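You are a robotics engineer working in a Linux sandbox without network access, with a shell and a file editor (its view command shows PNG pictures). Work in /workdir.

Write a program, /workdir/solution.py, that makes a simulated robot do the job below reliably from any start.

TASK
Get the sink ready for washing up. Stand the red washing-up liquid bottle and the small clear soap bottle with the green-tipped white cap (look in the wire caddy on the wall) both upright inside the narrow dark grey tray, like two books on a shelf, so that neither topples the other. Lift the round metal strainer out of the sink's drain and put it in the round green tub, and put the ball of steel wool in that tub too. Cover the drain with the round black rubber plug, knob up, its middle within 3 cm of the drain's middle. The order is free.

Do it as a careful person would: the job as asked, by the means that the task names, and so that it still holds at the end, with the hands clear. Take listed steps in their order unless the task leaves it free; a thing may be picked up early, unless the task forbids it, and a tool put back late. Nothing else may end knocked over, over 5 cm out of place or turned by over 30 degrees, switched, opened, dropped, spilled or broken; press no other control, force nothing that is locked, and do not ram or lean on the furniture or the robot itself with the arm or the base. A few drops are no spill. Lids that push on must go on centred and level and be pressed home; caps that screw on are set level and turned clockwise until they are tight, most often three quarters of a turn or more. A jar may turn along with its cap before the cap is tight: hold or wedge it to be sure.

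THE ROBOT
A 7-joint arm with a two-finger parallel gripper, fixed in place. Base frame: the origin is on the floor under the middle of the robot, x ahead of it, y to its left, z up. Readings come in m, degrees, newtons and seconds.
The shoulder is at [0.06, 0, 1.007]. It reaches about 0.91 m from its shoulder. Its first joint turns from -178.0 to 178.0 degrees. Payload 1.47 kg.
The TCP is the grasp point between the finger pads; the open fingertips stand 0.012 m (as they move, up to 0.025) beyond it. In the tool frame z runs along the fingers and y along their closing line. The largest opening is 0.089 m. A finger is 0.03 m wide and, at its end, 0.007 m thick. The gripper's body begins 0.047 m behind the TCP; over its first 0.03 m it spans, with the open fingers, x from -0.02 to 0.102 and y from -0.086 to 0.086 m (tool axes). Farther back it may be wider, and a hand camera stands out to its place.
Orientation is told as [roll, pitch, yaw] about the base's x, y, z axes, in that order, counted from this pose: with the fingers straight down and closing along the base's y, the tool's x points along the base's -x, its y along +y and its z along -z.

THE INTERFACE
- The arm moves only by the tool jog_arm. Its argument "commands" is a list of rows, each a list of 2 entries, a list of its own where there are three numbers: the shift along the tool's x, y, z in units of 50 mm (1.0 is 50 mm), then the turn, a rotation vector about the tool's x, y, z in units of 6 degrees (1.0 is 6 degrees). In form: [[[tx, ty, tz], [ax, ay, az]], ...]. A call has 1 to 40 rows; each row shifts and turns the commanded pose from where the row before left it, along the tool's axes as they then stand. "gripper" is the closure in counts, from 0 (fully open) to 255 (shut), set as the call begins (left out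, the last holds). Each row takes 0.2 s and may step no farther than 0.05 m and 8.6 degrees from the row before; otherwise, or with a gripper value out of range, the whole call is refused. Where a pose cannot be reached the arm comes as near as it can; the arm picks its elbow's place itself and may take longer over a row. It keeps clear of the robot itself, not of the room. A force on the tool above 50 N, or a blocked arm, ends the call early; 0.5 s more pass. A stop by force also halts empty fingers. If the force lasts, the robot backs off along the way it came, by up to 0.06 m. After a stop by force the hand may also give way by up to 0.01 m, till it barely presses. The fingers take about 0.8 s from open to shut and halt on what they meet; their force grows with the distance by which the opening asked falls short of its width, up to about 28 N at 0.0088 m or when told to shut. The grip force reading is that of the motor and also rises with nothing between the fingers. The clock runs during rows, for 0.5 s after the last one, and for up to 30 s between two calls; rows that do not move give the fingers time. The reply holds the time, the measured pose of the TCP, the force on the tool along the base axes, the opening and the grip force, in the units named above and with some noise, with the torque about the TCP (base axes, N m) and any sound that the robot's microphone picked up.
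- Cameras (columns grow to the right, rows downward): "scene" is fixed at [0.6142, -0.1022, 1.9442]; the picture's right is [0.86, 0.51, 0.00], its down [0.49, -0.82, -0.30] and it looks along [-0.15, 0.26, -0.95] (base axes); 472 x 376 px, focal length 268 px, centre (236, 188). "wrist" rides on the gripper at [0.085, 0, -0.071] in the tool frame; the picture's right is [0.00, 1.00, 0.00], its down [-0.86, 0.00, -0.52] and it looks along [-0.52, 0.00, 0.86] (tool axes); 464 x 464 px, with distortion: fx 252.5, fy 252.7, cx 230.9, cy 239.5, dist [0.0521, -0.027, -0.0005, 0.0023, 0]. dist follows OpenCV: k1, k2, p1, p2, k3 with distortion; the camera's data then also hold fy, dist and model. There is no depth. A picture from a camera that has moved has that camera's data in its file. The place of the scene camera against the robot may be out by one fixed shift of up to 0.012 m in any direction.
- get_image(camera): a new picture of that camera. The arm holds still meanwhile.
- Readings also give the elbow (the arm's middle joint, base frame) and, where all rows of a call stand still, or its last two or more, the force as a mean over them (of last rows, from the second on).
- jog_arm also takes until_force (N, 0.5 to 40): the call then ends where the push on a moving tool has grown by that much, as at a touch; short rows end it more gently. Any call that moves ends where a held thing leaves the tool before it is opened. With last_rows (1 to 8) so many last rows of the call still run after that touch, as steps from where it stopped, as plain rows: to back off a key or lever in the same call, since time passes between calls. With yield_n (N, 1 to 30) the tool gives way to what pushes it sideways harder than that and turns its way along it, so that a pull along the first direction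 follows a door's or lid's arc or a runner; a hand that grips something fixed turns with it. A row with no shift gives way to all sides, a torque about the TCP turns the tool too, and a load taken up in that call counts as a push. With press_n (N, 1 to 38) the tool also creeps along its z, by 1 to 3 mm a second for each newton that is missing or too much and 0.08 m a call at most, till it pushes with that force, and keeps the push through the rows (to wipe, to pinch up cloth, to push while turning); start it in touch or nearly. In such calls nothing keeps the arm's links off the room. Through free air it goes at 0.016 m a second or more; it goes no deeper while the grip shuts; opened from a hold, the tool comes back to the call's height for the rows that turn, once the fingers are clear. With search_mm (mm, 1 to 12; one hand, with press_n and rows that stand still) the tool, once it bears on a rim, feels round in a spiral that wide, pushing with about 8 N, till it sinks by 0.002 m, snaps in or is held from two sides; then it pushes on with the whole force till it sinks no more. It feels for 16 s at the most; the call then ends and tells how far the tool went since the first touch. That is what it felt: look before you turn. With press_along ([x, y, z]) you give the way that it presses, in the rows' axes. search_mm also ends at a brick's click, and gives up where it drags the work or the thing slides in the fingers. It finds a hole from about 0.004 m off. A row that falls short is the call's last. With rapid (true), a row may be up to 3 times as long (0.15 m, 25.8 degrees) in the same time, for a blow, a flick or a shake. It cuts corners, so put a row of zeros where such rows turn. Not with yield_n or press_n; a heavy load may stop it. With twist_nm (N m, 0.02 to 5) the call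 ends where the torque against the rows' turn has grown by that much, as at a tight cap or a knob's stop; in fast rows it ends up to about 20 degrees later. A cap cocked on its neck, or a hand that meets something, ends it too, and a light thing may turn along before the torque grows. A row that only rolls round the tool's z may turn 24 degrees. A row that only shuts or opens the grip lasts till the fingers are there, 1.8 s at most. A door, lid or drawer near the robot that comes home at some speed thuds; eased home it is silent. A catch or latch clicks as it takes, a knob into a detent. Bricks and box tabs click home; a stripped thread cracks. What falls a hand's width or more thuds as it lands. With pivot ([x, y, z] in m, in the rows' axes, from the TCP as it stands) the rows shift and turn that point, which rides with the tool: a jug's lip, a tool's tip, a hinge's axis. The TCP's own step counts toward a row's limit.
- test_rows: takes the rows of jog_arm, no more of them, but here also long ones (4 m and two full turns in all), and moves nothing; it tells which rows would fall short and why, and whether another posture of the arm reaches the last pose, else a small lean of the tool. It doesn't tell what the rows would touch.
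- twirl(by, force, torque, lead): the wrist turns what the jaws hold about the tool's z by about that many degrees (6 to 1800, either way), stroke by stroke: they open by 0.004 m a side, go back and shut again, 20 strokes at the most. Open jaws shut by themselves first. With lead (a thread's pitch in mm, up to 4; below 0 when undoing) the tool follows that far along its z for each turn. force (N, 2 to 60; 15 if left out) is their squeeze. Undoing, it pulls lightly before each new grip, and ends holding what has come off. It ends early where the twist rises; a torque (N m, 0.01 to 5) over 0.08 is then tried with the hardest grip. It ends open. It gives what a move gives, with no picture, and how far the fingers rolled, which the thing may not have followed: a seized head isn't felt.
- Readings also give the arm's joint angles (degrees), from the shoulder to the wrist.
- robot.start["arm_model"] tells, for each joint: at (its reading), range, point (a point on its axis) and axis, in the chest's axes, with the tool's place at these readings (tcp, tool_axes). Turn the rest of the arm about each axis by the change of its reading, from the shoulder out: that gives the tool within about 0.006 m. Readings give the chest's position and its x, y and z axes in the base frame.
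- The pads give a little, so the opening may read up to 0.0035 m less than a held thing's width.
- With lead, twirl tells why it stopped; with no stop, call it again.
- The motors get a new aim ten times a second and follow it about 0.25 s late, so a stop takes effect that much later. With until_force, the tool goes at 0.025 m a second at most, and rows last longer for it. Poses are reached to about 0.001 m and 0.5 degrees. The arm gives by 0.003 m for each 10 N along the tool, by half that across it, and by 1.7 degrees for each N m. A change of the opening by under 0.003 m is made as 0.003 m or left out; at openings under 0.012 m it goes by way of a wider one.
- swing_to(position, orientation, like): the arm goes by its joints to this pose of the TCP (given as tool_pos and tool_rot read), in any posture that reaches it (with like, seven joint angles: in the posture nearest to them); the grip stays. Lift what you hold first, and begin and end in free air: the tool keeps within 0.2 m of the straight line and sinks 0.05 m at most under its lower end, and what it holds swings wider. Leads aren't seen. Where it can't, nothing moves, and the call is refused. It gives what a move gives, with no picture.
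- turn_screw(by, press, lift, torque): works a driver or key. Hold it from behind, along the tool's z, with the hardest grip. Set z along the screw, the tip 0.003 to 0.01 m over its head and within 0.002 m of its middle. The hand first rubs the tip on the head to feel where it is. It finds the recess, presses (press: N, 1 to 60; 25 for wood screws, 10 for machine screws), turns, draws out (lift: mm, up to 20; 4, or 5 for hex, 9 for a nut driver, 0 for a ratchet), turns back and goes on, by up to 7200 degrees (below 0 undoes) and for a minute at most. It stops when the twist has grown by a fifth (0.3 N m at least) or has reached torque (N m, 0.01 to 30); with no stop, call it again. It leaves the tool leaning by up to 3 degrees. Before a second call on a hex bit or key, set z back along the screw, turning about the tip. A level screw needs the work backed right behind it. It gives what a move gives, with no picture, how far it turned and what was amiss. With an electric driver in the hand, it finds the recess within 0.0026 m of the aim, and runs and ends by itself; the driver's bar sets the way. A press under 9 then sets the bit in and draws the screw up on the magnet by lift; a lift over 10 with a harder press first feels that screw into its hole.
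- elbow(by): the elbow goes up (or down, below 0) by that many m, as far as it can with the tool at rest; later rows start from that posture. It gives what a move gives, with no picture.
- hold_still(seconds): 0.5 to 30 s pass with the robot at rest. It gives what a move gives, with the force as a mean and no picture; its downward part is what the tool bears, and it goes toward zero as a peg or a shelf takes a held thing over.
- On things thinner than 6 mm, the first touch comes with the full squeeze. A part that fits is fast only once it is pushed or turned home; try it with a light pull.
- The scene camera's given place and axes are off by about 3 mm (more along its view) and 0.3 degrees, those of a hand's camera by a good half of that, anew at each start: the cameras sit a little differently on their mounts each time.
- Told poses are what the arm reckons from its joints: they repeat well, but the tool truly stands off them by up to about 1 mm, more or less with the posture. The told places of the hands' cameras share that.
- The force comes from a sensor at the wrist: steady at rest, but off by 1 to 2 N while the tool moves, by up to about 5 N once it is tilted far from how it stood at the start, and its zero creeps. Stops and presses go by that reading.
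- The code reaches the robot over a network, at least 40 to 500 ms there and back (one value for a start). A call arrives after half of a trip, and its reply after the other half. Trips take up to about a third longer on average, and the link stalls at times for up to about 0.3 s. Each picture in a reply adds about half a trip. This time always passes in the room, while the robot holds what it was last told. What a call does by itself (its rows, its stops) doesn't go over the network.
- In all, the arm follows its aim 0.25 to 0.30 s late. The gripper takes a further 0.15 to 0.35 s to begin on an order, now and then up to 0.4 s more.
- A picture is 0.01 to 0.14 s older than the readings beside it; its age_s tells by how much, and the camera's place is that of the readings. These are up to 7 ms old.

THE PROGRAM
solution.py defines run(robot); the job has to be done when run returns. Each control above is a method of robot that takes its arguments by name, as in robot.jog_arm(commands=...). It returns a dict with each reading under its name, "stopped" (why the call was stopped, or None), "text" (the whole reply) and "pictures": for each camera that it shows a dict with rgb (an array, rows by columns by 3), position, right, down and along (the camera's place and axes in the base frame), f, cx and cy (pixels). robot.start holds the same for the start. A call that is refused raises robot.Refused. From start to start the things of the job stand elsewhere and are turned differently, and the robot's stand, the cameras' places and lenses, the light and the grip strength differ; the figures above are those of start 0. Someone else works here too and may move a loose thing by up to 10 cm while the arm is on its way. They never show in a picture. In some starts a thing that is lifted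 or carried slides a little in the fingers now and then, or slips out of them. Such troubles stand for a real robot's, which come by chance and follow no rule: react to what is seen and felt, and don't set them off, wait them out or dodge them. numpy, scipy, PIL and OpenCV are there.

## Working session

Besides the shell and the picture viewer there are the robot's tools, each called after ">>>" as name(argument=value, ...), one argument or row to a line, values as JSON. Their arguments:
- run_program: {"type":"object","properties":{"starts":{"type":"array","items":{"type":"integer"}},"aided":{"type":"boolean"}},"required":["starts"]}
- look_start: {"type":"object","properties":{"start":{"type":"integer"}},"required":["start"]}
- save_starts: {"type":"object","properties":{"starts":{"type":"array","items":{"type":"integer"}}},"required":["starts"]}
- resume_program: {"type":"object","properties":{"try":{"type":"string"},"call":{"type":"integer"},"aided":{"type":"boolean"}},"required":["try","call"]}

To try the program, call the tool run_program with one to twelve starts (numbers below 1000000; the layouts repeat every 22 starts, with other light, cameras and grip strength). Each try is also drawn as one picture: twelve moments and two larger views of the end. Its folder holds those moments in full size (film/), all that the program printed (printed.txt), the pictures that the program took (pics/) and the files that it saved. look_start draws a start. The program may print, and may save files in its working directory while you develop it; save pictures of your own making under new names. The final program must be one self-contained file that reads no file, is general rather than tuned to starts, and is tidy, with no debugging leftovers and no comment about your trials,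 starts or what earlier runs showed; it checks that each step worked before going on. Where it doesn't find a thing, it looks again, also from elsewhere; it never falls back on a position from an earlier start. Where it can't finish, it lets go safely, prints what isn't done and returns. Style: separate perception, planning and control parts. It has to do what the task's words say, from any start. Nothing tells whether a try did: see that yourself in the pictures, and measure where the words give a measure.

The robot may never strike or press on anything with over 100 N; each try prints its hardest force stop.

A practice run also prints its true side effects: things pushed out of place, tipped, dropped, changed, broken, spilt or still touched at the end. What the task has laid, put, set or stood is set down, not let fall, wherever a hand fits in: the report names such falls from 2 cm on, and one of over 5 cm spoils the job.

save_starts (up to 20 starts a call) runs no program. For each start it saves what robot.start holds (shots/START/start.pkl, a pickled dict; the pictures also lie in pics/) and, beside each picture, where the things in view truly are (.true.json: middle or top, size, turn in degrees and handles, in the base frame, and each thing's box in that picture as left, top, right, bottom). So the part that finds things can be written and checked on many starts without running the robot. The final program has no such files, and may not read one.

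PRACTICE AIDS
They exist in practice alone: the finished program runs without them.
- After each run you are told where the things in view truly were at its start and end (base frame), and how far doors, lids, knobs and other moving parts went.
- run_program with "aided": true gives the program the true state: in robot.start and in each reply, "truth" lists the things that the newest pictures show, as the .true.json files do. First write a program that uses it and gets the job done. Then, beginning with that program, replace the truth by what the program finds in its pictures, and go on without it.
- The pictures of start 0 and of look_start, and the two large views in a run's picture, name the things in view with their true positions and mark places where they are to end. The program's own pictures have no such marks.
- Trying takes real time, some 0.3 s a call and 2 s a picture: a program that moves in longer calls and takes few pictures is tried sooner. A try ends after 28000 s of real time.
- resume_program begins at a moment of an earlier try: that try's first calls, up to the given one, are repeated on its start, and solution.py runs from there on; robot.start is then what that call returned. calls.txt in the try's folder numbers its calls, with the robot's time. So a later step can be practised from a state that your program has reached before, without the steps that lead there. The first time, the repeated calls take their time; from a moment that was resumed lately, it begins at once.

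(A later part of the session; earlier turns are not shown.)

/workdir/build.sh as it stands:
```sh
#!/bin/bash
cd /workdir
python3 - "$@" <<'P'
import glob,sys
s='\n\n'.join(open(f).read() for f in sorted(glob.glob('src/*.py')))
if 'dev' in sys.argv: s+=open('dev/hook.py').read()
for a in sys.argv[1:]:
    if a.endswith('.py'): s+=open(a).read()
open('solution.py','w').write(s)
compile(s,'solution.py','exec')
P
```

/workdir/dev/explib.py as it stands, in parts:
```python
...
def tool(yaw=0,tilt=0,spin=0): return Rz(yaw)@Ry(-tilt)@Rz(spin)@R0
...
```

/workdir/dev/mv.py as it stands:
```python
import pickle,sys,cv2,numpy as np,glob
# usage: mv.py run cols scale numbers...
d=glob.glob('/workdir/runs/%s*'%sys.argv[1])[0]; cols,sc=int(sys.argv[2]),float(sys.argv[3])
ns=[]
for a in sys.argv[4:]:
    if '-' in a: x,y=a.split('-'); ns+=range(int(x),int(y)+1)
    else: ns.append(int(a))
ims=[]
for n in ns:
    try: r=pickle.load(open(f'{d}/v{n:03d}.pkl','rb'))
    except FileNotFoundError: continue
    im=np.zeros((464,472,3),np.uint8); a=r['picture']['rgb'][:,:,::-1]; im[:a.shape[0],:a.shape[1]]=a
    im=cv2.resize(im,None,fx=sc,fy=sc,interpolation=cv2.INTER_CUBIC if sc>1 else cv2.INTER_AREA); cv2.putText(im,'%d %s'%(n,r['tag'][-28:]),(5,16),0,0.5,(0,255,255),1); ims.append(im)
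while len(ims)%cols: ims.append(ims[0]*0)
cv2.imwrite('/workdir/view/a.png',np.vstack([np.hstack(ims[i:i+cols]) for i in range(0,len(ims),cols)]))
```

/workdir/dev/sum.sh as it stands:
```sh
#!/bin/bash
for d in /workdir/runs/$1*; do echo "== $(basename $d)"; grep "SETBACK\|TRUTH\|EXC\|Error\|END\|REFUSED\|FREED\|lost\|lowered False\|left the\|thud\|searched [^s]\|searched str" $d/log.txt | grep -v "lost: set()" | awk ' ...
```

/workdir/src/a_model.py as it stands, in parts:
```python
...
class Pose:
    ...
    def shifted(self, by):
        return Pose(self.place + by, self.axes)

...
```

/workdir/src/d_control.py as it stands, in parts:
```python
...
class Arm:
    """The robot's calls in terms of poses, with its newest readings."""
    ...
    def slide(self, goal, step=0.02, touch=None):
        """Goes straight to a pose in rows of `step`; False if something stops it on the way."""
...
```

>>> run_program(
  starts=[18,22,23,24,25,26,27,28,29,30,31,32],
  aided=true,
)

```text
start 18: the program ran to its end; ended at 254 s after 148 calls; force stops 0; side effects: none; picture: runs/012_start18/film.png
truly, at the start (base frame, m): washing-up liquid bottle middle [0.257, -0.539, 0.921], turned -124.0 degrees; door tray top [0.422, -0.398, 0.824], turned 90.0 degrees; dish soap bottle middle [0.745, 0.1, 0.995], turned -90.0 degrees; drain strainer middle [0.547, 0.047, 0.629], turned -90.0 degrees; small plastic tub middle [0.345, -0.726, 0.852], turned 87.0 degrees; steel scourer middle [0.5, -0.61, 0.835], turned -90.0 degrees; sink plug middle [0.284, -0.358, 0.835], turned 14.0 degrees; plug hole top [0.547, 0.047, 0.654], turned -90.0 degrees; rubber band middle [0.666, -0.12, 1.026]; rubber band middle [0.669, -0.117, 1.025]; rubber band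 middle [0.674, -0.113, 1.025]; mixer lever middle [0.7, -0.09, 1.071], turned to -0.0 degrees (shut 0.0, open 24.0); rubber band end middle [0.629, -0.184, 0.985]; rubber band middle [0.677, -0.11, 1.025]; rubber band middle [0.68, -0.107, 1.025]; rubber band middle [0.683, -0.105, 1.024]
truly, at the end (base frame, m): washing-up liquid bottle middle [0.421, -0.353, 0.925], turned -91.0 degrees; dish soap bottle middle [0.423, -0.45, 0.875], turned 92.0 degrees; drain strainer middle [0.341, -0.715, 0.847], turned -156.0 degrees; small plastic tub middle [0.346, -0.728, 0.852], turned 87.0 degrees; steel scourer middle [0.362, -0.763, 0.839], turned -85.0 degrees; sink plug middle [0.548, 0.048, 0.669], turned 68.0 degrees; plug hole top [0.547, 0.047, 0.654], turned -90.0 degrees; cap of the red washing-up liquid bottle middle [0.421, -0.353, 1.022], turned -91.0 degrees; soap bottle cap middle [0.423, -0.45, 0.932], turned 92.0 degrees; storage tray middle [0.422, -0.398, 0.861], turned 90.0 degrees; swivel spout middle [0.626, -0.157, 0.958], turned to 41.0 degrees (shut 41.0, open 0.0); wire utensil holder middle [0.672, -0.422, 0.935], turned -90.0 degrees; microfibre towel middle [0.73, -0.227, 1.189], its own corners [[0.743, -0.171, 1.033], [0.744, -0.28, 1.072], [0.718, -0.268, 1.079], [0.717, -0.197, 1.063]], 6% lying open; mixer lever middle [0.7, -0.09, 1.071], turned to -0.0 degrees (shut 0.0, open 24.0)
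truly, parts that move: mixer lever turns from 0 (shut) to 24 (open) degrees: -0 at the start, -0 to -0 on the way, -0 at the end; swivel spout turns from 41 (shut) to 0 (open) degrees: 41 at the start, 41 to 41 on the way, 41 at the end; filter tap knob turns from 0 (shut) to 90 (open) degrees: -0 at the start, -0 to -0 on the way, -0 at the end; hot-cold swing of the mixer lever turns from 41 (shut) to -41 (open) degrees: 41 at the start, 41 to 41 on the way, 41 at the end; top drawer of the right unit slides from 0 (shut) to 455 (open) mm: 0 at the start, 0 to 0 on the way, 0 at the end

start 22: the program ran to its end; ended at 271 s after 159 calls; force stops 0; side effects: none; picture: runs/012_start22/film.png
truly, at the start (base frame, m): washing-up liquid bottle middle [0.597, -0.158, 0.921], turned 51.0 degrees; door tray top [0.648, 0.053, 0.824], turned -58.0 degrees; dish soap bottle middle [0.497, 0.647, 0.995], turned -84.0 degrees; drain strainer middle [0.389, 0.456, 0.629], turned -45.0 degrees; small plastic tub middle [0.772, -0.182, 0.852], turned -46.0 degrees; steel scourer middle [0.82, -0.042, 0.835], turned -45.0 degrees; sink plug middle [0.514, -0.056, 0.835], turned -74.0 degrees; plug hole top [0.389, 0.456, 0.654], turned -45.0 degrees; cap of the red washing-up liquid bottle middle [0.597, -0.158, 1.018], turned 51.0 degrees
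truly, at the end (base frame, m): washing-up liquid bottle middle [0.627, 0.091, 0.925], turned 124.0 degrees; door tray top [0.648, 0.053, 0.824], turned -58.0 degrees; dish soap bottle middle [0.676, 0.014, 0.875], turned 123.0 degrees; drain strainer middle [0.763, -0.184, 0.851], turned -89.0 degrees; small plastic tub middle [0.773, -0.182, 0.852], turned -46.0 degrees; steel scourer middle [0.808, -0.191, 0.839], turned -13.0 degrees; sink plug middle [0.39, 0.458, 0.669], turned -8.0 degrees; plug hole top [0.389, 0.456, 0.654], turned -45.0 degrees; cap of the red washing-up liquid bottle middle [0.627, 0.091, 1.022], turned 124.0 degrees; soap bottle cap middle [0.676, 0.014, 0.932], turned 123.0 degrees; storage tray middle [0.648, 0.053, 0.861], turned -58.0 degrees; swivel spout middle [0.588, 0.367, 0.958], turned to 41.0 degrees (shut 41.0, open 0.0); wire utensil holder middle [0.809, 0.212, 0.935], turned -45.0 degrees; microfibre towel middle [0.712, 0.391, 1.189], its own corners [[0.681, 0.44, 1.033], [0.759, 0.363, 1.072], [0.732, 0.354, 1.079], [0.681, 0.404, 1.063]], 6% lying open; mixer lever middle [0.594, 0.468, 1.071], turned to -0.0 degrees (shut 0.0, open 24.0); cutting board middle [0.904, 0.268, 0.949], turned -45.0 degrees
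truly, parts that move: swivel spout turns from 41 (shut) to 0 (open) degrees: 41 at the start, 41 to 41 on the way, 41 at the end; mixer lever turns from 0 (shut) to 24 (open) degrees: -0 at the start, -0 to -0 on the way, -0 at the end; top drawer of the right unit slides from 0 (shut) to 455 (open) mm: 0 at the start, 0 to 0 on the way, 0 at the end

start 23: the program ran to its end; ended at 321 s after 162 calls; force stops 0; side effects: none; picture: runs/012_start23/film.png
truly, at the start (base frame, m): washing-up liquid bottle middle [0.358, -0.505, 0.921], turned 10.0 degrees; door tray top [0.536, -0.378, 0.824], turned 99.0 degrees; dish soap bottle middle [0.795, 0.1, 0.995], turned -90.0 degrees; drain strainer middle [0.597, 0.047, 0.629], turned -90.0 degrees; small plastic tub middle [0.384, -0.685, 0.852], turned -33.0 degrees; steel scourer middle [0.55, -0.61, 0.835], turned -90.0 degrees; sink plug middle [0.354, -0.348, 0.835], turned -67.0 degrees; plug hole top [0.597, 0.047, 0.654], turned -90.0 degrees; dish brush middle [0.756, 0.189, 1.222], turned -90.0 degrees; mixer lever middle [0.75, -0.09, 1.071], turned to -0.0 degrees (shut 0.0, open 24.0); rubber band middle [0.716, -0.12, 1.026]; rubber band middle [0.719, -0.117, 1.025]; rubber band middle [0.724, -0.113, 1.025]; rubber band middle [0.727, -0.11, 1.025]; rubber band middle [0.73, -0.107, 1.025]; rubber band middle [0.733, -0.105, 1.024]
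truly, at the end (base frame, m): washing-up liquid bottle middle [0.542, -0.424, 0.925], turned 94.0 degrees; door tray top [0.536, -0.378, 0.824], turned 99.0 degrees; dish soap bottle middle [0.525, -0.328, 0.875], turned -82.0 degrees; drain strainer middle [0.371, -0.681, 0.849], turned -145.0 degrees; small plastic tub middle [0.384, -0.685, 0.852], turned -33.0 degrees; steel scourer middle [0.416, -0.705, 0.839], turned -26.0 degrees; sink plug middle [0.598, 0.046, 0.669], turned -12.0 degrees; plug hole top [0.597, 0.047, 0.654], turned -90.0 degrees; cap of the red washing-up liquid bottle middle [0.542, -0.424, 1.022], turned 94.0 degrees; soap bottle cap middle [0.525, -0.328, 0.932], turned -82.0 degrees; storage tray middle [0.536, -0.378, 0.861], turned 99.0 degrees; rubber band end middle [0.679, -0.184, 0.985]; swivel spout middle [0.676, -0.157, 0.958], turned to 41.0 degrees (shut 41.0, open 0.0); rubber band middle [0.716, -0.12, 1.026]; rubber band middle [0.719, -0.117, 1.025]; rubber band middle [0.724, -0.113, 1.025]
truly, parts that move: mixer lever turns from 0 (shut) to 24 (open) degrees: -0 at the start, -0 to -0 on the way, -0 at the end; swivel spout turns from 41 (shut) to 0 (open) degrees: 41 at the start, 41 to 41 on the way, 41 at the end; hot-cold swing of the mixer lever turns from 41 (shut) to -41 (open) degrees: 41 at the start, 41 to 41 on the way, 41 at the end; filter tap knob turns from 0 (shut) to 90 (open) degrees: -0 at the start, -0 to -0 on the way, -0 at the end

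start 24: the program ran to its end; ended at 255 s after 149 calls; force stops 0; side effects: none; picture: runs/012_start24/film.png
truly, at the start (base frame, m): washing-up liquid bottle middle [0.357, -0.571, 0.921], turned 89.0 degrees; door tray top [0.475, -0.449, 0.824], turned 114.0 degrees; dish soap bottle middle [0.745, 0.05, 0.995], turned -90.0 degrees; drain strainer middle [0.547, -0.003, 0.629], turned -90.0 degrees; small plastic tub middle [0.317, -0.722, 0.852], turned -18.0 degrees; steel scourer middle [0.5, -0.66, 0.835], turned -90.0 degrees; sink plug middle [0.316, -0.446, 0.835], turned -85.0 degrees; plug hole top [0.547, -0.003, 0.654], turned -90.0 degrees; cap of the red washing-up liquid bottle middle [0.357, -0.571, 1.018], turned 89.0 degrees
truly, at the end (base frame, m): washing-up liquid bottle middle [0.457, -0.409, 0.925], turned 112.0 degrees; door tray top [0.475, -0.449, 0.824], turned 114.0 degrees; dish soap bottle middle [0.495, -0.491, 0.875], turned 116.0 degrees; drain strainer middle [0.309, -0.717, 0.851], turned -142.0 degrees; small plastic tub middle [0.317, -0.722, 0.852], turned -18.0 degrees; steel scourer middle [0.333, -0.753, 0.839], turned -115.0 degrees; sink plug middle [0.553, -0.004, 0.669], turned -24.0 degrees; plug hole top [0.547, -0.003, 0.654], turned -90.0 degrees; cap of the red washing-up liquid bottle middle [0.457, -0.409, 1.022], turned 112.0 degrees; soap bottle cap middle [0.495, -0.491, 0.932], turned 116.0 degrees; storage tray middle [0.475, -0.449, 0.861], turned 114.0 degrees; rubber band end middle [0.629, -0.234, 0.985]; swivel spout middle [0.626, -0.207, 0.958], turned to 41.0 degrees (shut 41.0, open 0.0); rubber band middle [0.666, -0.17, 1.026]; wire utensil holder middle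 [0.672, -0.472, 0.935], turned -90.0 degrees; microfibre towel middle [0.73, -0.277, 1.189], its own corners [[0.743, -0.221, 1.033], [0.744, -0.33, 1.072], [0.718, -0.318, 1.079], [0.717, -0.247, 1.063]], 6% lying open
truly, parts that move: swivel spout turns from 41 (shut) to 0 (open) degrees: 41 at the start, 41 to 41 on the way, 41 at the end; filter tap knob turns from 0 (shut) to 90 (open) degrees: -0 at the start, -0 to -0 on the way, -0 at the end; mixer lever turns from 0 (shut) to 24 (open) degrees: -0 at the start, -0 to -0 on the way, -0 at the end; hot-cold swing of the mixer lever turns from 41 (shut) to -41 (open) degrees: 41 at the start, 41 to 41 on the way, 41 at the end

start 25: the program ran to its end; ended at 258 s after 147 calls; force stops 0; side effects: none; picture: runs/012_start25/film.png
truly, at the start (base frame, m): washing-up liquid bottle middle [0.28, -0.569, 0.921], turned -32.0 degrees; door tray top [0.51, -0.423, 0.824], turned -93.0 degrees; dish soap bottle middle [0.757, 0.039, 0.995], turned 1.0 degrees; drain strainer middle [0.547, -0.003, 0.629], turned -90.0 degrees; small plastic tub middle [0.291, -0.721, 0.852], turned 0.0 degrees; steel scourer middle [0.476, -0.702, 0.835], turned 0.0 degrees; sink plug middle [0.28, -0.402, 0.835], turned 80.0 degrees; plug hole top [0.547, -0.003, 0.654], turned -90.0 degrees; cap of the red washing-up liquid bottle middle [0.28, -0.569, 1.018], turned -32.0 degrees; rubber band end middle [0.629, -0.234, 0.985]
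truly, at the end (base frame, m): washing-up liquid bottle middle [0.51, -0.378, 0.925], turned 87.0 degrees; door tray top [0.51, -0.423, 0.824], turned -93.0 degrees; dish soap bottle middle [0.51, -0.474, 0.875], turned -87.0 degrees; drain strainer middle [0.281, -0.716, 0.852], turned -147.0 degrees; small plastic tub middle [0.291, -0.721, 0.852], turned 0.0 degrees; steel scourer middle [0.317, -0.731, 0.839], turned 41.0 degrees; sink plug middle [0.549, -0.002, 0.669], turned 137.0 degrees; plug hole top [0.547, -0.003, 0.654], turned -90.0 degrees; cap of the red washing-up liquid bottle middle [0.51, -0.378, 1.022], turned 87.0 degrees; soap bottle cap middle [0.51, -0.474, 0.932], turned -87.0 degrees; storage tray middle [0.51, -0.423, 0.861], turned -93.0 degrees; swivel spout middle [0.626, -0.207, 0.958], turned to 41.0 degrees (shut 41.0, open 0.0); microfibre towel middle [0.73, -0.277, 1.189], its own corners [[0.743, -0.221, 1.033], [0.744, -0.33, 1.072], [0.718, -0.318, 1.079], [0.717, -0.247, 1.063]], 6% lying open; wire utensil holder middle [0.672, -0.472, 0.935], turned -90.0 degrees; mixer lever middle [0.7, -0.14, 1.071], turned to -0.0 degrees (shut 0.0, open 24.0); cutting board middle [0.778, -0.5, 0.949], turned -90.0 degrees
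truly, parts that move: swivel spout turns from 41 (shut) to 0 (open) degrees: 41 at the start, 41 to 41 on the way, 41 at the end; filter tap knob turns from 0 (shut) to 90 (open) degrees: -0 at the start, -0 to -0 on the way, -0 at the end; mixer lever turns from 0 (shut) to 24 (open) degrees: -0 at the start, -0 to -0 on the way, -0 at the end; hot-cold swing of the mixer lever turns from 41 (shut) to -41 (open) degrees: 41 at the start, 41 to 41 on the way, 41 at the end; top drawer of the right unit slides from 0 (shut) to 455 (open) mm: 0 at the start, 0 to 0 on the way, 0 at the end

start 26: the program ran to its end; ended at 257 s after 146 calls; force stops 0; side effects: none; picture: runs/012_start26/film.png
truly, at the start (base frame, m): washing-up liquid bottle middle [0.329, -0.487, 0.921], turned 12.0 degrees; door tray top [0.578, -0.382, 0.824], turned -83.0 degrees; dish soap bottle middle [0.815, 0.098, 0.995], turned 82.0 degrees; drain strainer middle [0.597, 0.047, 0.629], turned -90.0 degrees; small plastic tub middle [0.43, -0.69, 0.852], turned -90.0 degrees; steel scourer middle [0.55, -0.61, 0.835], turned -90.0 degrees; sink plug middle [0.425, -0.355, 0.835], turned 76.0 degrees; plug hole top [0.597, 0.047, 0.654], turned -90.0 degrees; rubber band middle [0.716, -0.12, 1.026]; rubber band middle [0.719, -0.117, 1.025]; rubber band middle [0.724, -0.113, 1.025]; rubber band end middle [0.679, -0.184, 0.985]; rubber band middle [0.727, -0.11, 1.025]; swivel spout middle [0.676, -0.157, 0.958], turned to 41.0 degrees (shut 41.0, open 0.0); rubber band middle [0.73, -0.107, 1.025]; rubber band middle [0.733, -0.105, 1.024]
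truly, at the end (base frame, m): washing-up liquid bottle middle [0.581, -0.427, 0.925], turned 95.0 degrees; door tray top [0.578, -0.382, 0.824], turned -83.0 degrees; dish soap bottle middle [0.57, -0.331, 0.875], turned 91.0 degrees; drain strainer middle [0.42, -0.687, 0.851], turned -158.0 degrees; small plastic tub middle [0.43, -0.69, 0.852], turned -90.0 degrees; steel scourer middle [0.458, -0.707, 0.839], turned -29.0 degrees; sink plug middle [0.597, 0.05, 0.669], turned 123.0 degrees; plug hole top [0.597, 0.047, 0.654], turned -90.0 degrees; cap of the red washing-up liquid bottle middle [0.581, -0.427, 1.022], turned 95.0 degrees; soap bottle cap middle [0.57, -0.331, 0.932], turned 91.0 degrees; rubber band end middle [0.679, -0.184, 0.985]; storage tray middle [0.578, -0.382, 0.861], turned -83.0 degrees; swivel spout middle [0.676, -0.157, 0.958], turned to 41.0 degrees (shut 41.0, open 0.0); microfibre towel middle [0.78, -0.227, 1.189], its own corners [[0.793, -0.171, 1.033], [0.794, -0.28, 1.072], [0.768, -0.268, 1.079], [0.767, -0.197, 1.063]], 6% lying open; wire utensil holder middle [0.722, -0.422, 0.935], turned -90.0 degrees; mixer lever middle [0.75, -0.09, 1.071], turned to -0.0 degrees (shut 0.0, open 24.0)
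truly, parts that move: swivel spout turns from 41 (shut) to 0 (open) degrees: 41 at the start, 41 to 41 on the way, 41 at the end; mixer lever turns from 0 (shut) to 24 (open) degrees: -0 at the start, -0 to -0 on the way, -0 at the end; top drawer of the right unit slides from 0 (shut) to 455 (open) mm: 0 at the start, 0 to 0 on the way, 0 at the end

start 27: the program ran to its end; ended at 342 s after 173 calls; force stops 0; side effects: none; picture: runs/012_start27/film.png
truly, at the start (base frame, m): washing-up liquid bottle middle [0.289, -0.475, 0.921], turned 166.0 degrees; door tray top [0.502, -0.432, 0.824], turned -85.0 degrees; dish soap bottle middle [0.745, 0.15, 0.995], turned -90.0 degrees; drain strainer middle [0.547, 0.097, 0.629], turned -90.0 degrees; small plastic tub middle [0.292, -0.621, 0.852], turned -113.0 degrees; steel scourer middle [0.454, -0.687, 0.835], turned 25.0 degrees; sink plug middle [0.334, -0.341, 0.835], turned -81.0 degrees; plug hole top [0.547, 0.097, 0.654], turned -90.0 degrees; cap of the red washing-up liquid bottle middle [0.289, -0.475, 1.018], turned 166.0 degrees
truly, at the end (base frame, m): washing-up liquid bottle middle [0.506, -0.475, 0.925], turned -86.0 degrees; door tray top [0.502, -0.432, 0.824], turned -85.0 degrees; dish soap bottle middle [0.498, -0.382, 0.875], turned -90.0 degrees; drain strainer middle [0.284, -0.62, 0.867], turned -126.0 degrees; small plastic tub middle [0.292, -0.621, 0.852], turned -113.0 degrees; steel scourer middle [0.288, -0.627, 0.839], turned -25.0 degrees; sink plug middle [0.55, 0.097, 0.669], turned -20.0 degrees; plug hole top [0.547, 0.097, 0.654], turned -90.0 degrees; cap of the red washing-up liquid bottle middle [0.505, -0.475, 1.022], turned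 -86.0 degrees; soap bottle cap middle [0.498, -0.382, 0.932], turned -90.0 degrees; storage tray middle [0.502, -0.432, 0.861], turned -85.0 degrees; wire utensil holder middle [0.672, -0.372, 0.935], turned -90.0 degrees; swivel spout middle [0.626, -0.107, 0.958], turned to 41.0 degrees (shut 41.0, open 0.0); microfibre towel middle [0.73, -0.177, 1.189], its own corners [[0.743, -0.121, 1.033], [0.744, -0.23, 1.072], [0.718, -0.218, 1.079], [0.717, -0.147, 1.063]], 6% lying open; cutting board middle [0.778, -0.4, 0.949], turned -90.0 degrees; rubber band middle [0.666, -0.07, 1.026]
truly, parts that move: mixer lever turns from 0 (shut) to 24 (open) degrees: -0 at the start, -0 to -0 on the way, -0 at the end; swivel spout turns from 41 (shut) to 0 (open) degrees: 41 at the start, 41 to 41 on the way, 41 at the end; hot-cold swing of the mixer lever turns from 41 (shut) to -41 (open) degrees: 41 at the start, 41 to 41 on the way, 41 at the end; top drawer of the right unit slides from 0 (shut) to 455 (open) mm: 0 at the start, 0 to 0 on the way, 0 at the end; second drawer of the right unit slides from 0 (shut) to 455 (open) mm: 0 at the start, 0 to 0 on the way, 0 at the end; filter tap knob turns from 0 (shut) to 90 (open) degrees: -0 at the start, -0 to -0 on the way, -0 at the end

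start 28: the program ran to its end; ended at 708 s after 373 calls; force stops 0; side effects: dish soap tipped; dish soap was dropped, not set down; picture: runs/012_start28/film.png
truly, at the start (base frame, m): washing-up liquid bottle middle [0.298, -0.538, 0.921], turned 20.0 degrees; door tray top [0.531, -0.489, 0.824], turned 91.0 degrees; dish soap bottle middle [0.745, 0.05, 0.995], turned -90.0 degrees; drain strainer middle [0.547, -0.003, 0.629], turned -90.0 degrees; small plastic tub middle [0.355, -0.754, 0.852], turned 111.0 degrees; steel scourer middle [0.5, -0.66, 0.835], turned -90.0 degrees; sink plug middle [0.365, -0.388, 0.835], turned 166.0 degrees; plug hole top [0.547, -0.003, 0.654], turned -90.0 degrees; dish brush middle [0.706, 0.139, 1.222], turned -90.0 degrees; mixer lever middle [0.7, -0.139, 1.071], turned to -0.0 degrees (shut 0.0, open 24.0); rubber band middle [0.674, -0.162, 1.025]; rubber band middle [0.677, -0.16, 1.025]; rubber band middle [0.68, -0.157, 1.025]; rubber band middle [0.683, -0.155, 1.024]; hot-cold swing of the mixer lever middle [0.71, -0.131, 1.051], turned to 41.0 degrees (shut 41.0, open -41.0); soap bottle cap middle [0.745, 0.05, 1.051], turned -90.0 degrees
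truly, at the end (base frame, m): washing-up liquid bottle middle [0.533, -0.532, 0.925], turned 92.0 degrees; door tray top [0.531, -0.489, 0.824], turned 91.0 degrees; dish soap bottle middle [0.452, 0.056, 0.68], turned -76.0 degrees; drain strainer middle [0.347, -0.755, 0.851], turned 167.0 degrees; small plastic tub middle [0.355, -0.754, 0.852], turned 111.0 degrees; steel scourer middle [0.373, -0.788, 0.839], turned -164.0 degrees; sink plug middle [0.55, -0.003, 0.669], turned -157.0 degrees; plug hole top [0.547, -0.003, 0.654], turned -90.0 degrees; cap of the red washing-up liquid bottle middle [0.533, -0.532, 1.022], turned 92.0 degrees; storage tray middle [0.531, -0.489, 0.861], turned 91.0 degrees; wire utensil holder middle [0.672, -0.472, 0.935], turned -90.0 degrees; microfibre towel middle [0.73, -0.277, 1.189], its own corners [[0.743, -0.221, 1.033], [0.744, -0.33, 1.072], [0.718, -0.318, 1.079], [0.717, -0.246, 1.063]], 6% lying open; swivel spout middle [0.626, -0.207, 0.958], turned to 41.0 degrees (shut 41.0, open 0.0); cutting board middle [0.778, -0.5, 0.949], turned -90.0 degrees; lace curtain middle [0.811, -0.528, 1.293], its own corners [[0.804, -0.295, 1.083], [0.809, -0.76, 1.084], [0.811, -0.755, 1.503], [0.8, -0.3, 1.503]], 4% lying open; mixer lever middle [0.7, -0.139, 1.071], turned to -0.0 degrees (shut 0.0, open 24.0)
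truly, parts that move: mixer lever turns from 0 (shut) to 24 (open) degrees: -0 at the start, -0 to -0 on the way, -0 at the end; hot-cold swing of the mixer lever turns from 41 (shut) to -41 (open) degrees: 41 at the start, 41 to 41 on the way, 41 at the end; swivel spout turns from 41 (shut) to 0 (open) degrees: 41 at the start, 41 to 41 on the way, 41 at the end; filter tap knob turns from 0 (shut) to 90 (open) degrees: -0 at the start, -0 to -0 on the way, -0 at the end
Not done: stand the soap bottle in the tray (the soap isn't to be seen).

start 29: the program ran to its end; ended at 302 s after 159 calls; force stops 0; side effects: none; picture: runs/012_start29/film.png
truly, at the start (base frame, m): washing-up liquid bottle middle [0.281, -0.521, 0.921], turned 85.0 degrees; door tray top [0.509, -0.439, 0.824], turned 119.0 degrees; dish soap bottle middle [0.76, 0.102, 0.995], turned -85.0 degrees; drain strainer middle [0.547, 0.047, 0.629], turned -90.0 degrees; small plastic tub middle [0.308, -0.699, 0.852], turned 26.0 degrees; steel scourer middle [0.483, -0.615, 0.835], turned 163.0 degrees; sink plug middle [0.338, -0.39, 0.835], turned 102.0 degrees; plug hole top [0.547, 0.047, 0.654], turned -90.0 degrees; cap of the red washing-up liquid bottle middle [0.281, -0.521, 1.018], turned 85.0 degrees; rubber band end middle [0.629, -0.184, 0.985]; microfibre towel middle [0.73, -0.227, 1.189], its own corners [[0.743, -0.171, 1.033], [0.744, -0.28, 1.072], [0.718, -0.268, 1.079], [0.717, -0.197, 1.063]], 6% lying open; swivel spout middle [0.626, -0.157, 0.958], turned to 41.0 degrees (shut 41.0, open 0.0); rubber band middle [0.666, -0.12, 1.026]; rubber band middle [0.669, -0.117, 1.025]
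truly, at the end (base frame, m): washing-up liquid bottle middle [0.527, -0.476, 0.925], turned 119.0 degrees; door tray top [0.509, -0.439, 0.824], turned 119.0 degrees; dish soap bottle middle [0.483, -0.393, 0.875], turned 118.0 degrees; drain strainer middle [0.297, -0.691, 0.854], turned -141.0 degrees; small plastic tub middle [0.311, -0.705, 0.852], turned 28.0 degrees; steel scourer middle [0.337, -0.733, 0.839], turned -158.0 degrees; sink plug middle [0.551, 0.053, 0.669], turned 178.0 degrees; plug hole top [0.547, 0.047, 0.654], turned -90.0 degrees; cap of the red washing-up liquid bottle middle [0.527, -0.476, 1.022], turned 119.0 degrees; soap bottle cap middle [0.483, -0.393, 0.932], turned 118.0 degrees; storage tray middle [0.509, -0.439, 0.861], turned 119.0 degrees; wire utensil holder middle [0.672, -0.422, 0.935], turned -90.0 degrees; swivel spout middle [0.626, -0.157, 0.958], turned to 41.0 degrees (shut 41.0, open 0.0); microfibre towel middle [0.73, -0.227, 1.189], its own corners [[0.743, -0.171, 1.033], [0.744, -0.28, 1.072], [0.718, -0.268, 1.079], [0.717, -0.197, 1.063]], 6% lying open; cutting board middle [0.778, -0.45, 0.949], turned -90.0 degrees; mixer lever middle [0.7, -0.09, 1.071], turned to -0.0 degrees (shut 0.0, open 24.0)
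truly, parts that move: swivel spout turns from 41 (shut) to 0 (open) degrees: 41 at the start, 41 to 41 on the way, 41 at the end; filter tap knob turns from 0 (shut) to 90 (open) degrees: -0 at the start, -0 to -0 on the way, -0 at the end; mixer lever turns from 0 (shut) to 24 (open) degrees: -0 at the start, -0 to -0 on the way, -0 at the end; hot-cold swing of the mixer lever turns from 41 (shut) to -41 (open) degrees: 41 at the start, 41 to 41 on the way, 41 at the end; top drawer of the right unit slides from 0 (shut) to 455 (open) mm: 0 at the start, 0 to 0 on the way, 0 at the end

start 30: the program ran to its end; ended at 297 s after 146 calls; force stops 0; side effects: none; picture: runs/012_start30/film.png
truly, at the start (base frame, m): washing-up liquid bottle middle [0.494, -0.049, 0.921], turned 40.0 degrees; door tray top [0.566, 0.17, 0.824], turned -45.0 degrees; dish soap bottle middle [0.385, 0.739, 0.995], turned -45.0 degrees; drain strainer middle [0.283, 0.562, 0.629], turned -45.0 degrees; small plastic tub middle [0.635, -0.138, 0.852], turned -2.0 degrees; steel scourer middle [0.745, -0.024, 0.835], turned -104.0 degrees; sink plug middle [0.403, 0.102, 0.835], turned -166.0 degrees; plug hole top [0.283, 0.562, 0.654], turned -45.0 degrees; cap of the red washing-up liquid bottle middle [0.494, -0.049, 1.018], turned 40.0 degrees; rubber band end middle [0.503, 0.456, 0.985]; microfibre towel middle [0.606, 0.497, 1.189], its own corners [[0.575, 0.546, 1.033], [0.653, 0.469, 1.072], [0.626, 0.46, 1.079], [0.575, 0.51, 1.063]], 6% lying open; swivel spout middle [0.482, 0.473, 0.958], turned to 41.0 degrees (shut 41.0, open 0.0); rubber band middle [0.484, 0.528, 1.026]; rubber band middle [0.485, 0.532, 1.025]; rubber band middle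 [0.485, 0.539, 1.025]; rubber band middle [0.485, 0.543, 1.025]
truly, at the end (base frame, m): washing-up liquid bottle middle [0.596, 0.138, 0.925], turned 138.0 degrees; door tray top [0.566, 0.17, 0.824], turned -45.0 degrees; dish soap bottle middle [0.527, 0.205, 0.875], turned -46.0 degrees; drain strainer middle [0.624, -0.139, 0.846], turned -91.0 degrees; small plastic tub middle [0.638, -0.139, 0.852], turned -2.0 degrees; steel scourer middle [0.676, -0.143, 0.839], turned 147.0 degrees; sink plug middle [0.283, 0.564, 0.669], turned -105.0 degrees; plug hole top [0.283, 0.562, 0.654], turned -45.0 degrees; cap of the red washing-up liquid bottle middle [0.596, 0.138, 1.022], turned 138.0 degrees; soap bottle cap middle [0.527, 0.205, 0.932], turned -46.0 degrees; storage tray middle [0.566, 0.17, 0.861], turned -45.0 degrees; wire utensil holder middle [0.703, 0.318, 0.935], turned -45.0 degrees; swivel spout middle [0.482, 0.473, 0.958], turned to 41.0 degrees (shut 41.0, open 0.0); microfibre towel middle [0.606, 0.497, 1.189], its own corners [[0.575, 0.546, 1.033], [0.653, 0.469, 1.072], [0.626, 0.46, 1.079], [0.575, 0.51, 1.063]], 6% lying open; cutting board middle [0.797, 0.374, 0.949], turned -45.0 degrees; mixer lever middle [0.487, 0.574, 1.071], turned to -0.0 degrees (shut 0.0, open 24.0)
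truly, parts that move: swivel spout turns from 41 (shut) to 0 (open) degrees: 41 at the start, 41 to 41 on the way, 41 at the end; filter tap knob turns from 0 (shut) to 90 (open) degrees: -0 at the start, -0 to -0 on the way, -0 at the end; mixer lever turns from 0 (shut) to 24 (open) degrees: -0 at the start, -0 to -0 on the way, -0 at the end; hot-cold swing of the mixer lever turns from 41 (shut) to -41 (open) degrees: 41 at the start, 41 to 41 on the way, 41 at the end; top drawer of the right unit slides from 0 (shut) to 455 (open) mm: 0 at the start, 0 to 0 on the way, 0 at the end

start 31: the program ran to its end; ended at 652 s after 362 calls; force stops 4, the hardest at 50 N; side effects: dish soap tipped; dish soap was dropped, not set down; picture: runs/012_start31/film.png
truly, at the start (base frame, m): washing-up liquid bottle middle [0.261, -0.403, 0.921], turned -37.0 degrees; door tray top [0.522, -0.324, 0.824], turned 105.0 degrees; dish soap bottle middle [0.745, 0.2, 0.995], turned -90.0 degrees; drain strainer middle [0.547, 0.147, 0.629], turned -90.0 degrees; small plastic tub middle [0.329, -0.623, 0.852], turned -96.0 degrees; steel scourer middle [0.5, -0.51, 0.835], turned -90.0 degrees; sink plug middle [0.318, -0.225, 0.836], turned -5.0 degrees; plug hole top [0.547, 0.147, 0.654], turned -90.0 degrees; cap of the red washing-up liquid bottle middle [0.261, -0.403, 1.018], turned -37.0 degrees; rubber band end middle [0.629, -0.084, 0.985]; swivel spout middle [0.626, -0.057, 0.958], turned to 41.0 degrees (shut 41.0, open 0.0); rubber band middle [0.666, -0.02, 1.026]; rubber band middle [0.669, -0.017, 1.025]; microfibre towel middle [0.73, -0.127, 1.189], its own corners [[0.743, -0.071, 1.033], [0.744, -0.18, 1.072], [0.718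, -0.168, 1.079], [0.717, -0.097, 1.063]], 6% lying open; rubber band middle [0.674, -0.013, 1.025]; rubber band middle [0.677, -0.01, 1.025]
truly, at the end (base frame, m): washing-up liquid bottle middle [0.535, -0.366, 0.925], turned -75.0 degrees; door tray top [0.522, -0.324, 0.824], turned 105.0 degrees; dish soap bottle middle [0.597, 0.284, 0.681], turned 172.0 degrees; drain strainer middle [0.322, -0.616, 0.846], turned -103.0 degrees; small plastic tub middle [0.331, -0.627, 0.852], turned -97.0 degrees; steel scourer middle [0.346, -0.662, 0.839], turned -174.0 degrees; sink plug middle [0.551, 0.147, 0.669], turned 8.0 degrees; plug hole top [0.547, 0.147, 0.654], turned -90.0 degrees; cap of the red washing-up liquid bottle middle [0.535, -0.366, 1.022], turned -75.0 degrees; storage tray middle [0.522, -0.324, 0.861], turned 105.0 degrees; wire utensil holder middle [0.672, -0.322, 0.935], turned -90.0 degrees; microfibre towel middle [0.73, -0.127, 1.189], its own corners [[0.743, -0.071, 1.033], [0.744, -0.18, 1.072], [0.718, -0.168, 1.079], [0.717, -0.097, 1.063]], 6% lying open; swivel spout middle [0.626, -0.057, 0.958], turned to 41.0 degrees (shut 41.0, open 0.0); cutting board middle [0.778, -0.35, 0.949], turned -90.0 degrees; lace curtain middle [0.811, -0.378, 1.293], its own corners [[0.804, -0.146, 1.083], [0.809, -0.61, 1.084], [0.811, -0.605, 1.503], [0.8, -0.15, 1.503]], 4% lying open; mixer lever middle [0.7, 0.01, 1.071], turned to -0.0 degrees (shut 0.0, open 24.0)
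truly, parts that move: swivel spout turns from 41 (shut) to 0 (open) degrees: 41 at the start, 41 to 41 on the way, 41 at the end; filter tap knob turns from 0 (shut) to 90 (open) degrees: -0 at the start, -0 to -0 on the way, -0 at the end; mixer lever turns from 0 (shut) to 24 (open) degrees: -0 at the start, -0 to -0 on the way, -0 at the end; hot-cold swing of the mixer lever turns from 41 (shut) to -41 (open) degrees: 41 at the start, 41 to 41 on the way, 41 at the end
Not done: stand the soap bottle in the tray (the soap isn't to be seen).

start 32: the program ran to its end; ended at 299 s after 148 calls; force stops 0; side effects: none; picture: runs/012_start32/film.png
truly, at the start (base frame, m): washing-up liquid bottle middle [0.292, -0.423, 0.921], turned 1.0 degrees; door tray top [0.527, -0.318, 0.824], turned -88.0 degrees; dish soap bottle middle [0.754, 0.181, 0.995], turned -16.0 degrees; drain strainer middle [0.547, 0.147, 0.629], turned -90.0 degrees; small plastic tub middle [0.29, -0.576, 0.852], turned 154.0 degrees; steel scourer middle [0.492, -0.619, 0.835], turned 95.0 degrees; sink plug middle [0.265, -0.287, 0.835], turned 94.0 degrees; plug hole top [0.547, 0.147, 0.654], turned -90.0 degrees; cap of the red washing-up liquid bottle middle [0.292, -0.423, 1.018], turned 1.0 degrees; rubber band end middle [0.629, -0.084, 0.985]; microfibre towel middle [0.73, -0.127, 1.189], its own corners [[0.743, -0.071, 1.033], [0.744, -0.18, 1.072], [0.718, -0.168, 1.079], [0.717, -0.097, 1.063]], 6% lying open; rubber band middle [0.666, -0.02, 1.026]; swivel spout middle [0.626, -0.057, 0.958], turned to 41.0 degrees (shut 41.0, open 0.0); rubber band middle [0.669, -0.017, 1.025]; rubber band middle [0.674, -0.013, 1.025]; rubber band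 middle [0.677, -0.01, 1.025]
truly, at the end (base frame, m): washing-up liquid bottle middle [0.524, -0.273, 0.925], turned 90.0 degrees; door tray top [0.527, -0.318, 0.824], turned -88.0 degrees; dish soap bottle middle [0.53, -0.367, 0.875], turned -87.0 degrees; drain strainer middle [0.283, -0.575, 0.867], turned -145.0 degrees; small plastic tub middle [0.29, -0.576, 0.852], turned 154.0 degrees; steel scourer middle [0.289, -0.581, 0.839], turned 92.0 degrees; sink plug middle [0.549, 0.148, 0.669], turned 165.0 degrees; plug hole top [0.547, 0.147, 0.654], turned -90.0 degrees; cap of the red washing-up liquid bottle middle [0.524, -0.273, 1.022], turned 90.0 degrees; soap bottle cap middle [0.53, -0.367, 0.932], turned -87.0 degrees; storage tray middle [0.527, -0.318, 0.861], turned -88.0 degrees; swivel spout middle [0.626, -0.057, 0.958], turned to 41.0 degrees (shut 41.0, open 0.0); wire utensil holder middle [0.672, -0.322, 0.935], turned -90.0 degrees; microfibre towel middle [0.73, -0.127, 1.189], its own corners [[0.743, -0.071, 1.033], [0.744, -0.18, 1.072], [0.718, -0.168, 1.079], [0.717, -0.097, 1.063]], 6% lying open; mixer lever middle [0.7, 0.01, 1.071], turned to -0.0 degrees (shut 0.0, open 24.0); cutting board middle [0.778, -0.35, 0.949], turned -90.0 degrees
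truly, parts that move: swivel spout turns from 41 (shut) to 0 (open) degrees: 41 at the start, 41 to 41 on the way, 41 at the end; mixer lever turns from 0 (shut) to 24 (open) degrees: -0 at the start, -0 to -0 on the way, -0 at the end; hot-cold swing of the mixer lever turns from 41 (shut) to -41 (open) degrees: 41 at the start, 41 to 41 on the way, 41 at the end; top drawer of the right unit slides from 0 (shut) to 455 (open) mm: 0 at the start, 0 to 0 on the way, 0 at the end
```

```bash
cd /workdir && for s in 28 31; do echo == $s; grep -v "   find\|pic " runs/012_start$s/log.txt | grep -A9 "grasp soap" | head -14 | cut -c1-170; done; grep -v "   find" runs/012_start31/log.txt | grep -B2 -A2 "50 N\|above\|stopped on" | cut -c1-200 | head -24;  for s in 22 23 27 30 32; do dev/sum.sh 012_start$s 110 7| grep -v "TRUTH wool \[0.[23]"; done
```

```text
== 28
  45.0 grasp soap az 24 lean 48 err -0.6 -1.2 -0.5 yaw 6.0
  52.8    jog_arm [0.7384, 0.0464, 1.0606] w 0.0308 F [-0.4, 0.5, -0.1]  
  58.6    jog_arm [0.6498, 0.0463, 1.1336] w 0.0 F [-0.2, 0.4, 0.1]  stopped in row 7: the held thing left the tool; the commanded pose is now the measured one
  58.6 SETBACK in pick the soap slipped
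  61.4    REST soap [0.452, 0.056, 0.68] tilt 88
  63.8 FREED
  69.9 order soap red wool strainer plug -1 cpu 7.8
 145.2 SETBACK in search the soap isn't to be seen
 145.2 FREED
 152.5 order soap red wool strainer plug -1 cpu 6.9
== 31
  93.2 grasp soap az 16 lean 48 err 1.0 0.0 -0.5 yaw 2.0
 101.0    jog_arm [0.7391, 0.198, 1.0611] w 0.0304 F [-0.4, 0.2, -0.3]  
 106.8    jog_arm [0.658, 0.1972, 1.134] w 0.0 F [-0.3, 0.4, -0.7]  stopped in row 6: the held thing left the tool; the commanded pose is now the measured one
 106.8 SETBACK in pick the soap slipped
 109.7    REST soap [0.597, 0.284, 0.681] tilt 88
 112.1 FREED
 120.5 order soap red strainer plug 1 cpu 0.7
 156.9    REFUSED swing_to it found no way there; nothing moved
 159.1    REFUSED swing_to it found no way there; nothing moved
 161.5    REFUSED swing_to it found no way there; nothing moved
 168.1   pic 26 search
 175.9   pic 27 search
 178.2    swing_to [0.5823, 0.258, 0.951] w 0.088 F [-1.6, -1.4, -1.3]  the force on the tool passed its limit at 50 N (the readings are from after the stop); the commanded pose is now the measured on
 178.2 SETBACK in look_at the arm was stopped on its way
 181.2   pic 28 search
 183.5   pic 29 search
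--
 243.2   pic 40 search
 251.1   pic 41 search
 253.4    swing_to [0.5772, 0.2597, 0.9585] w 0.0883 F [-2.2, -1.5, -0.4]  the force on the tool passed its limit at 50 N (the readings are from after the stop); the commanded pose is now the measured
 253.4 SETBACK in look_at the arm was stopped on its way
 255.6   pic 42 search
 258.6   pic 43 search
--
 316.6   pic 54 search
 325.2   pic 55 search
 327.5    swing_to [0.577, 0.2598, 0.9594] w 0.0883 F [-2.3, -1.7, -1.1]  the force on the tool passed its limit at 50 N (the readings are from after the stop); the commanded pose is now the measured 
 327.5 SETBACK in look_at the arm was stopped on its way
 329.9   pic 56 search
 332.1   pic 57 search
--
 390.5   pic 68 search
 398.5   pic 69 search
 400.8    swing_to [0.5831, 0.2574, 0.9511] w 0.0883 F [-1.4, -1.4, -0.4]  the force on the tool passed its limit at 50 N (the readings are from after the stop); the commanded pose is now the measured
== 012_start22
 205.5    TRUTH wool [0.801, -0.19, 0.839] -> [0.807, -0.19, 0.839] yaw -13.0 -13.0 tilt 0
 222.9    TRUTH plug [0.514, -0.056, 0.835] -> [0.587, -0.089, 0.835] yaw -74.0 -72.0 tilt 0
 227.7 searched plug
 271.0 END cpu 18 undone [] {'wool': 1, 'soap': 1, 'red': 1, 'strainer': 1, 'plug': 1}
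== 012_start23
 159.2    jog_arm [0.3586, -0.5046, 1.0724] w 0.0 F [-0.1, 0.9, -0.1]  stopped in row 7: the held thing left t
 159.2 SETBACK in pick the red slipped
 164.4 FREED
 259.5    TRUTH wool [0.407, -0.697, 0.839] -> [0.414, -0.704, 0.839] yaw -28.0 -26.0 tilt 0
 320.8 END cpu 18 undone [] {'wool': 1, 'soap': 1, 'red': 2, 'strainer': 1, 'plug': 1}
== 012_start27
  45.8    TRUTH wool [0.454, -0.687, 0.835] -> [0.501, -0.641, 0.835] yaw 25.0 33.0 tilt 0
  51.9 searched wool
  67.9 SETBACK in pick the fingers missed the wool
  67.9 FREED
 341.6 END cpu 30 undone [] {'wool': 2, 'soap': 1, 'red': 1, 'strainer': 1, 'plug': 1}
== 012_start30
 234.4    TRUTH wool [0.664, -0.148, 0.839] -> [0.674, -0.148, 0.839] yaw 163.0 159.0 tilt 0
 236.8    TRUTH wool [0.674, -0.148, 0.839] -> [0.676, -0.143, 0.839] yaw 159.0 147.0 tilt 0
 296.2 END cpu 19 undone [] {'wool': 1, 'soap': 1, 'red': 1, 'strainer': 1, 'plug': 1}
== 012_start32
 298.4 END cpu 20 undone [] {'soap': 1, 'red': 1, 'wool': 1, 'strainer': 1, 'plug': 1}
```

```bash
cd /workdir && grep -n " 5[0-9]\.[0-9] s" runs/012_start28/calls.txt; grep -n " 10[0-7]\.[0-9] s" runs/012_start31/calls.txt;  grep -n " 1[67][0-9]\.[0-9] s" runs/012_start31/calls.txt; cat > dev/x_soap.py <<'P'

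def run(robot):
    arm=Arm(robot)
    def show(tag):
        r=robot.get_image(camera='wrist')
        t=[t for t in r['truth'] if t['name']=='dish soap bottle']
        print(tag,r['time'],r['tool_pos'],r['grip_width'],r['wrist_force'],r['ft_torque'],t and (t[0]['centre'],t[0]['tilt']))
    show('start')
    for k in range(7):
        arm.slide(arm.tool.shifted(np.array([-0.015,0,0])),0.015); show(k)
P
./build.sh dev/x_soap.py
```

```text
26:26 50.2 s jog_arm
27:27 52.8 s jog_arm
28:28 56.5 s jog_arm
29:29 58.6 s jog_arm
49:49 101.0 s jog_arm
50:50 104.9 s jog_arm
51:51 106.8 s jog_arm
81:81 161.5 s swing_to
82:82 163.4 s swing_to
83:83 163.7 s get_image
84:84 165.8 s swing_to
85:85 168.1 s swing_to
86:86 168.4 s get_image
87:87 169.9 s swing_to
88:88 175.9 s swing_to
89:89 176.2 s get_image
90:90 178.2 s swing_to
```

>>> resume_program(
  try="012_start28",
  call=28,
  aided=true,
)

```text
start 28: the program crashed; ended at 57 s after 0 calls; force stops 0; side effects: dish soap/cap is still touched; picture: runs/013_start28/film.png
truly, at the start (base frame, m): washing-up liquid bottle middle [0.298, -0.538, 0.921], turned 20.0 degrees; door tray top [0.531, -0.489, 0.824], turned 91.0 degrees; dish soap bottle middle [0.745, 0.05, 0.995], turned -90.0 degrees; drain strainer middle [0.547, -0.003, 0.629], turned -90.0 degrees; small plastic tub middle [0.355, -0.754, 0.852], turned 111.0 degrees; steel scourer middle [0.5, -0.66, 0.835], turned -90.0 degrees; sink plug middle [0.365, -0.388, 0.835], turned 166.0 degrees; plug hole top [0.547, -0.003, 0.654], turned -90.0 degrees; dish brush middle [0.706, 0.139, 1.222], turned -90.0 degrees; mixer lever middle [0.7, -0.139, 1.071], turned to -0.0 degrees (shut 0.0, open 24.0); rubber band middle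 [0.674, -0.162, 1.025]; rubber band middle [0.677, -0.16, 1.025]; rubber band middle [0.68, -0.157, 1.025]; rubber band middle [0.683, -0.155, 1.024]; hot-cold swing of the mixer lever middle [0.71, -0.131, 1.051], turned to 41.0 degrees (shut 41.0, open -41.0); soap bottle cap middle [0.745, 0.05, 1.051], turned -90.0 degrees
truly, at the end (base frame, m): washing-up liquid bottle middle [0.298, -0.538, 0.921], turned 20.0 degrees; door tray top [0.531, -0.489, 0.824], turned 91.0 degrees; dish soap bottle middle [0.745, 0.049, 1.069], turned -90.0 degrees; drain strainer middle [0.547, -0.003, 0.629], turned -90.0 degrees; small plastic tub middle [0.355, -0.754, 0.852], turned 111.0 degrees; steel scourer middle [0.5, -0.66, 0.835], turned -90.0 degrees; sink plug middle [0.365, -0.388, 0.835], turned 166.0 degrees; plug hole top [0.547, -0.003, 0.654], turned -90.0 degrees; soap bottle cap middle [0.745, 0.049, 1.125], turned -90.0 degrees; dish brush middle [0.706, 0.139, 1.222], turned -90.0 degrees; mixer lever middle [0.7, -0.139, 1.071], turned to -0.0 degrees (shut 0.0, open 24.0); scouring pad middle [0.754, 0.188, 0.98]; dish sponge middle [0.754, 0.161, 0.958]; drip tray middle [0.754, 0.126, 0.922], turned -90.0 degrees; net sponge middle [0.717, 0.18, 0.846]; microfibre towel middle [0.73, -0.277, 1.189], its own corners [[0.743, -0.221, 1.033], [0.744, -0.33, 1.072], [0.718, -0.318, 1.079], [0.717, -0.246, 1.063]], 6% lying open
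truly, parts that move: mixer lever turns from 0 (shut) to 24 (open) degrees: -0 at the start, -0 to -0 on the way, -0 at the end; hot-cold swing of the mixer lever turns from 41 (shut) to -41 (open) degrees: 41 at the start, 41 to 41 on the way, 41 at the end; swivel spout turns from 41 (shut) to 0 (open) degrees: 41 at the start, 41 to 41 on the way, 41 at the end; filter tap knob turns from 0 (shut) to 90 (open) degrees: -0 at the start, -0 to -0 on the way, -0 at the end
Traceback (most recent call last):
  File "solution.py", line 1673, in run
    arm=Arm(robot)
  File "solution.py", line 1256, in __init__
    wrist = View(robot.start["pictures"]["wrist"])
                 ~~~~~~~~~~~~~~~~~~~~~~~^^^^^^^^^
KeyError: 'wrist'
```

```bash
cd /workdir && sed -i "s/    arm=Arm(robot)/    robot.start=robot.get_image(camera='wrist'); arm=Arm(robot)/" dev/x_soap.py && ./build.sh dev/x_soap.py; python3 dev/mv.py 012_start31 3 0.9 19 20 21 25 26 27 28 29 30
```

```text
(no output)
```

>>> resume_program(
  try="012_start28",
  call=28,
  aided=true,
)

```text
start 28: the program crashed; ended at 57 s after 1 calls; force stops 0; side effects: dish soap/cap is still touched; picture: runs/014_start28/film.png
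truly, at the start (base frame, m): washing-up liquid bottle middle [0.298, -0.538, 0.921], turned 20.0 degrees; door tray top [0.531, -0.489, 0.824], turned 91.0 degrees; dish soap bottle middle [0.745, 0.05, 0.995], turned -90.0 degrees; drain strainer middle [0.547, -0.003, 0.629], turned -90.0 degrees; small plastic tub middle [0.355, -0.754, 0.852], turned 111.0 degrees; steel scourer middle [0.5, -0.66, 0.835], turned -90.0 degrees; sink plug middle [0.365, -0.388, 0.835], turned 166.0 degrees; plug hole top [0.547, -0.003, 0.654], turned -90.0 degrees; dish brush middle [0.706, 0.139, 1.222], turned -90.0 degrees; mixer lever middle [0.7, -0.139, 1.071], turned to -0.0 degrees (shut 0.0, open 24.0); rubber band middle [0.674, -0.162, 1.025]; rubber band middle [0.677, -0.16, 1.025]; rubber band middle [0.68, -0.157, 1.025]; rubber band middle [0.683, -0.155, 1.024]; hot-cold swing of the mixer lever middle [0.71, -0.131, 1.051], turned to 41.0 degrees (shut 41.0, open -41.0); soap bottle cap middle [0.745, 0.05, 1.051], turned -90.0 degrees
truly, at the end (base frame, m): washing-up liquid bottle middle [0.298, -0.538, 0.921], turned 20.0 degrees; door tray top [0.531, -0.489, 0.824], turned 91.0 degrees; dish soap bottle middle [0.745, 0.049, 1.069], turned -90.0 degrees; drain strainer middle [0.547, -0.003, 0.629], turned -90.0 degrees; small plastic tub middle [0.355, -0.754, 0.852], turned 111.0 degrees; steel scourer middle [0.5, -0.66, 0.835], turned -90.0 degrees; sink plug middle [0.365, -0.388, 0.835], turned 166.0 degrees; plug hole top [0.547, -0.003, 0.654], turned -90.0 degrees; soap bottle cap middle [0.745, 0.049, 1.125], turned -90.0 degrees; dish brush middle [0.706, 0.139, 1.222], turned -90.0 degrees; mixer lever middle [0.7, -0.139, 1.071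], turned to -0.0 degrees (shut 0.0, open 24.0); scouring pad middle [0.754, 0.188, 0.98]; dish sponge middle [0.754, 0.161, 0.958]; drip tray middle [0.754, 0.126, 0.922], turned -90.0 degrees; net sponge middle [0.717, 0.18, 0.846]; microfibre towel middle [0.73, -0.277, 1.189], its own corners [[0.743, -0.221, 1.033], [0.744, -0.33, 1.072], [0.718, -0.318, 1.079], [0.717, -0.246, 1.063]], 6% lying open
truly, parts that move: mixer lever turns from 0 (shut) to 24 (open) degrees: -0 at the start, -0 to -0 on the way, -0 at the end; hot-cold swing of the mixer lever turns from 41 (shut) to -41 (open) degrees: 41 at the start, 41 to 41 on the way, 41 at the end
Traceback (most recent call last):
  File "solution.py", line 1673, in run
    robot.start=robot.get_image(camera='wrist'); arm=Arm(robot)
                                                     ~~~^^^^^^^
  File "solution.py", line 1255, in __init__
    self._read(robot.start)
    ~~~~~~~~~~^^^^^^^^^^^^^
  File "solution.py", line 1260, in _read
    turn = Rotation.from_euler("xyz", reply["tool_rot"], degrees=True).as_matrix()
                                      ~~~~~^^^^^^^^^^^^
KeyError: 'tool_rot'
```

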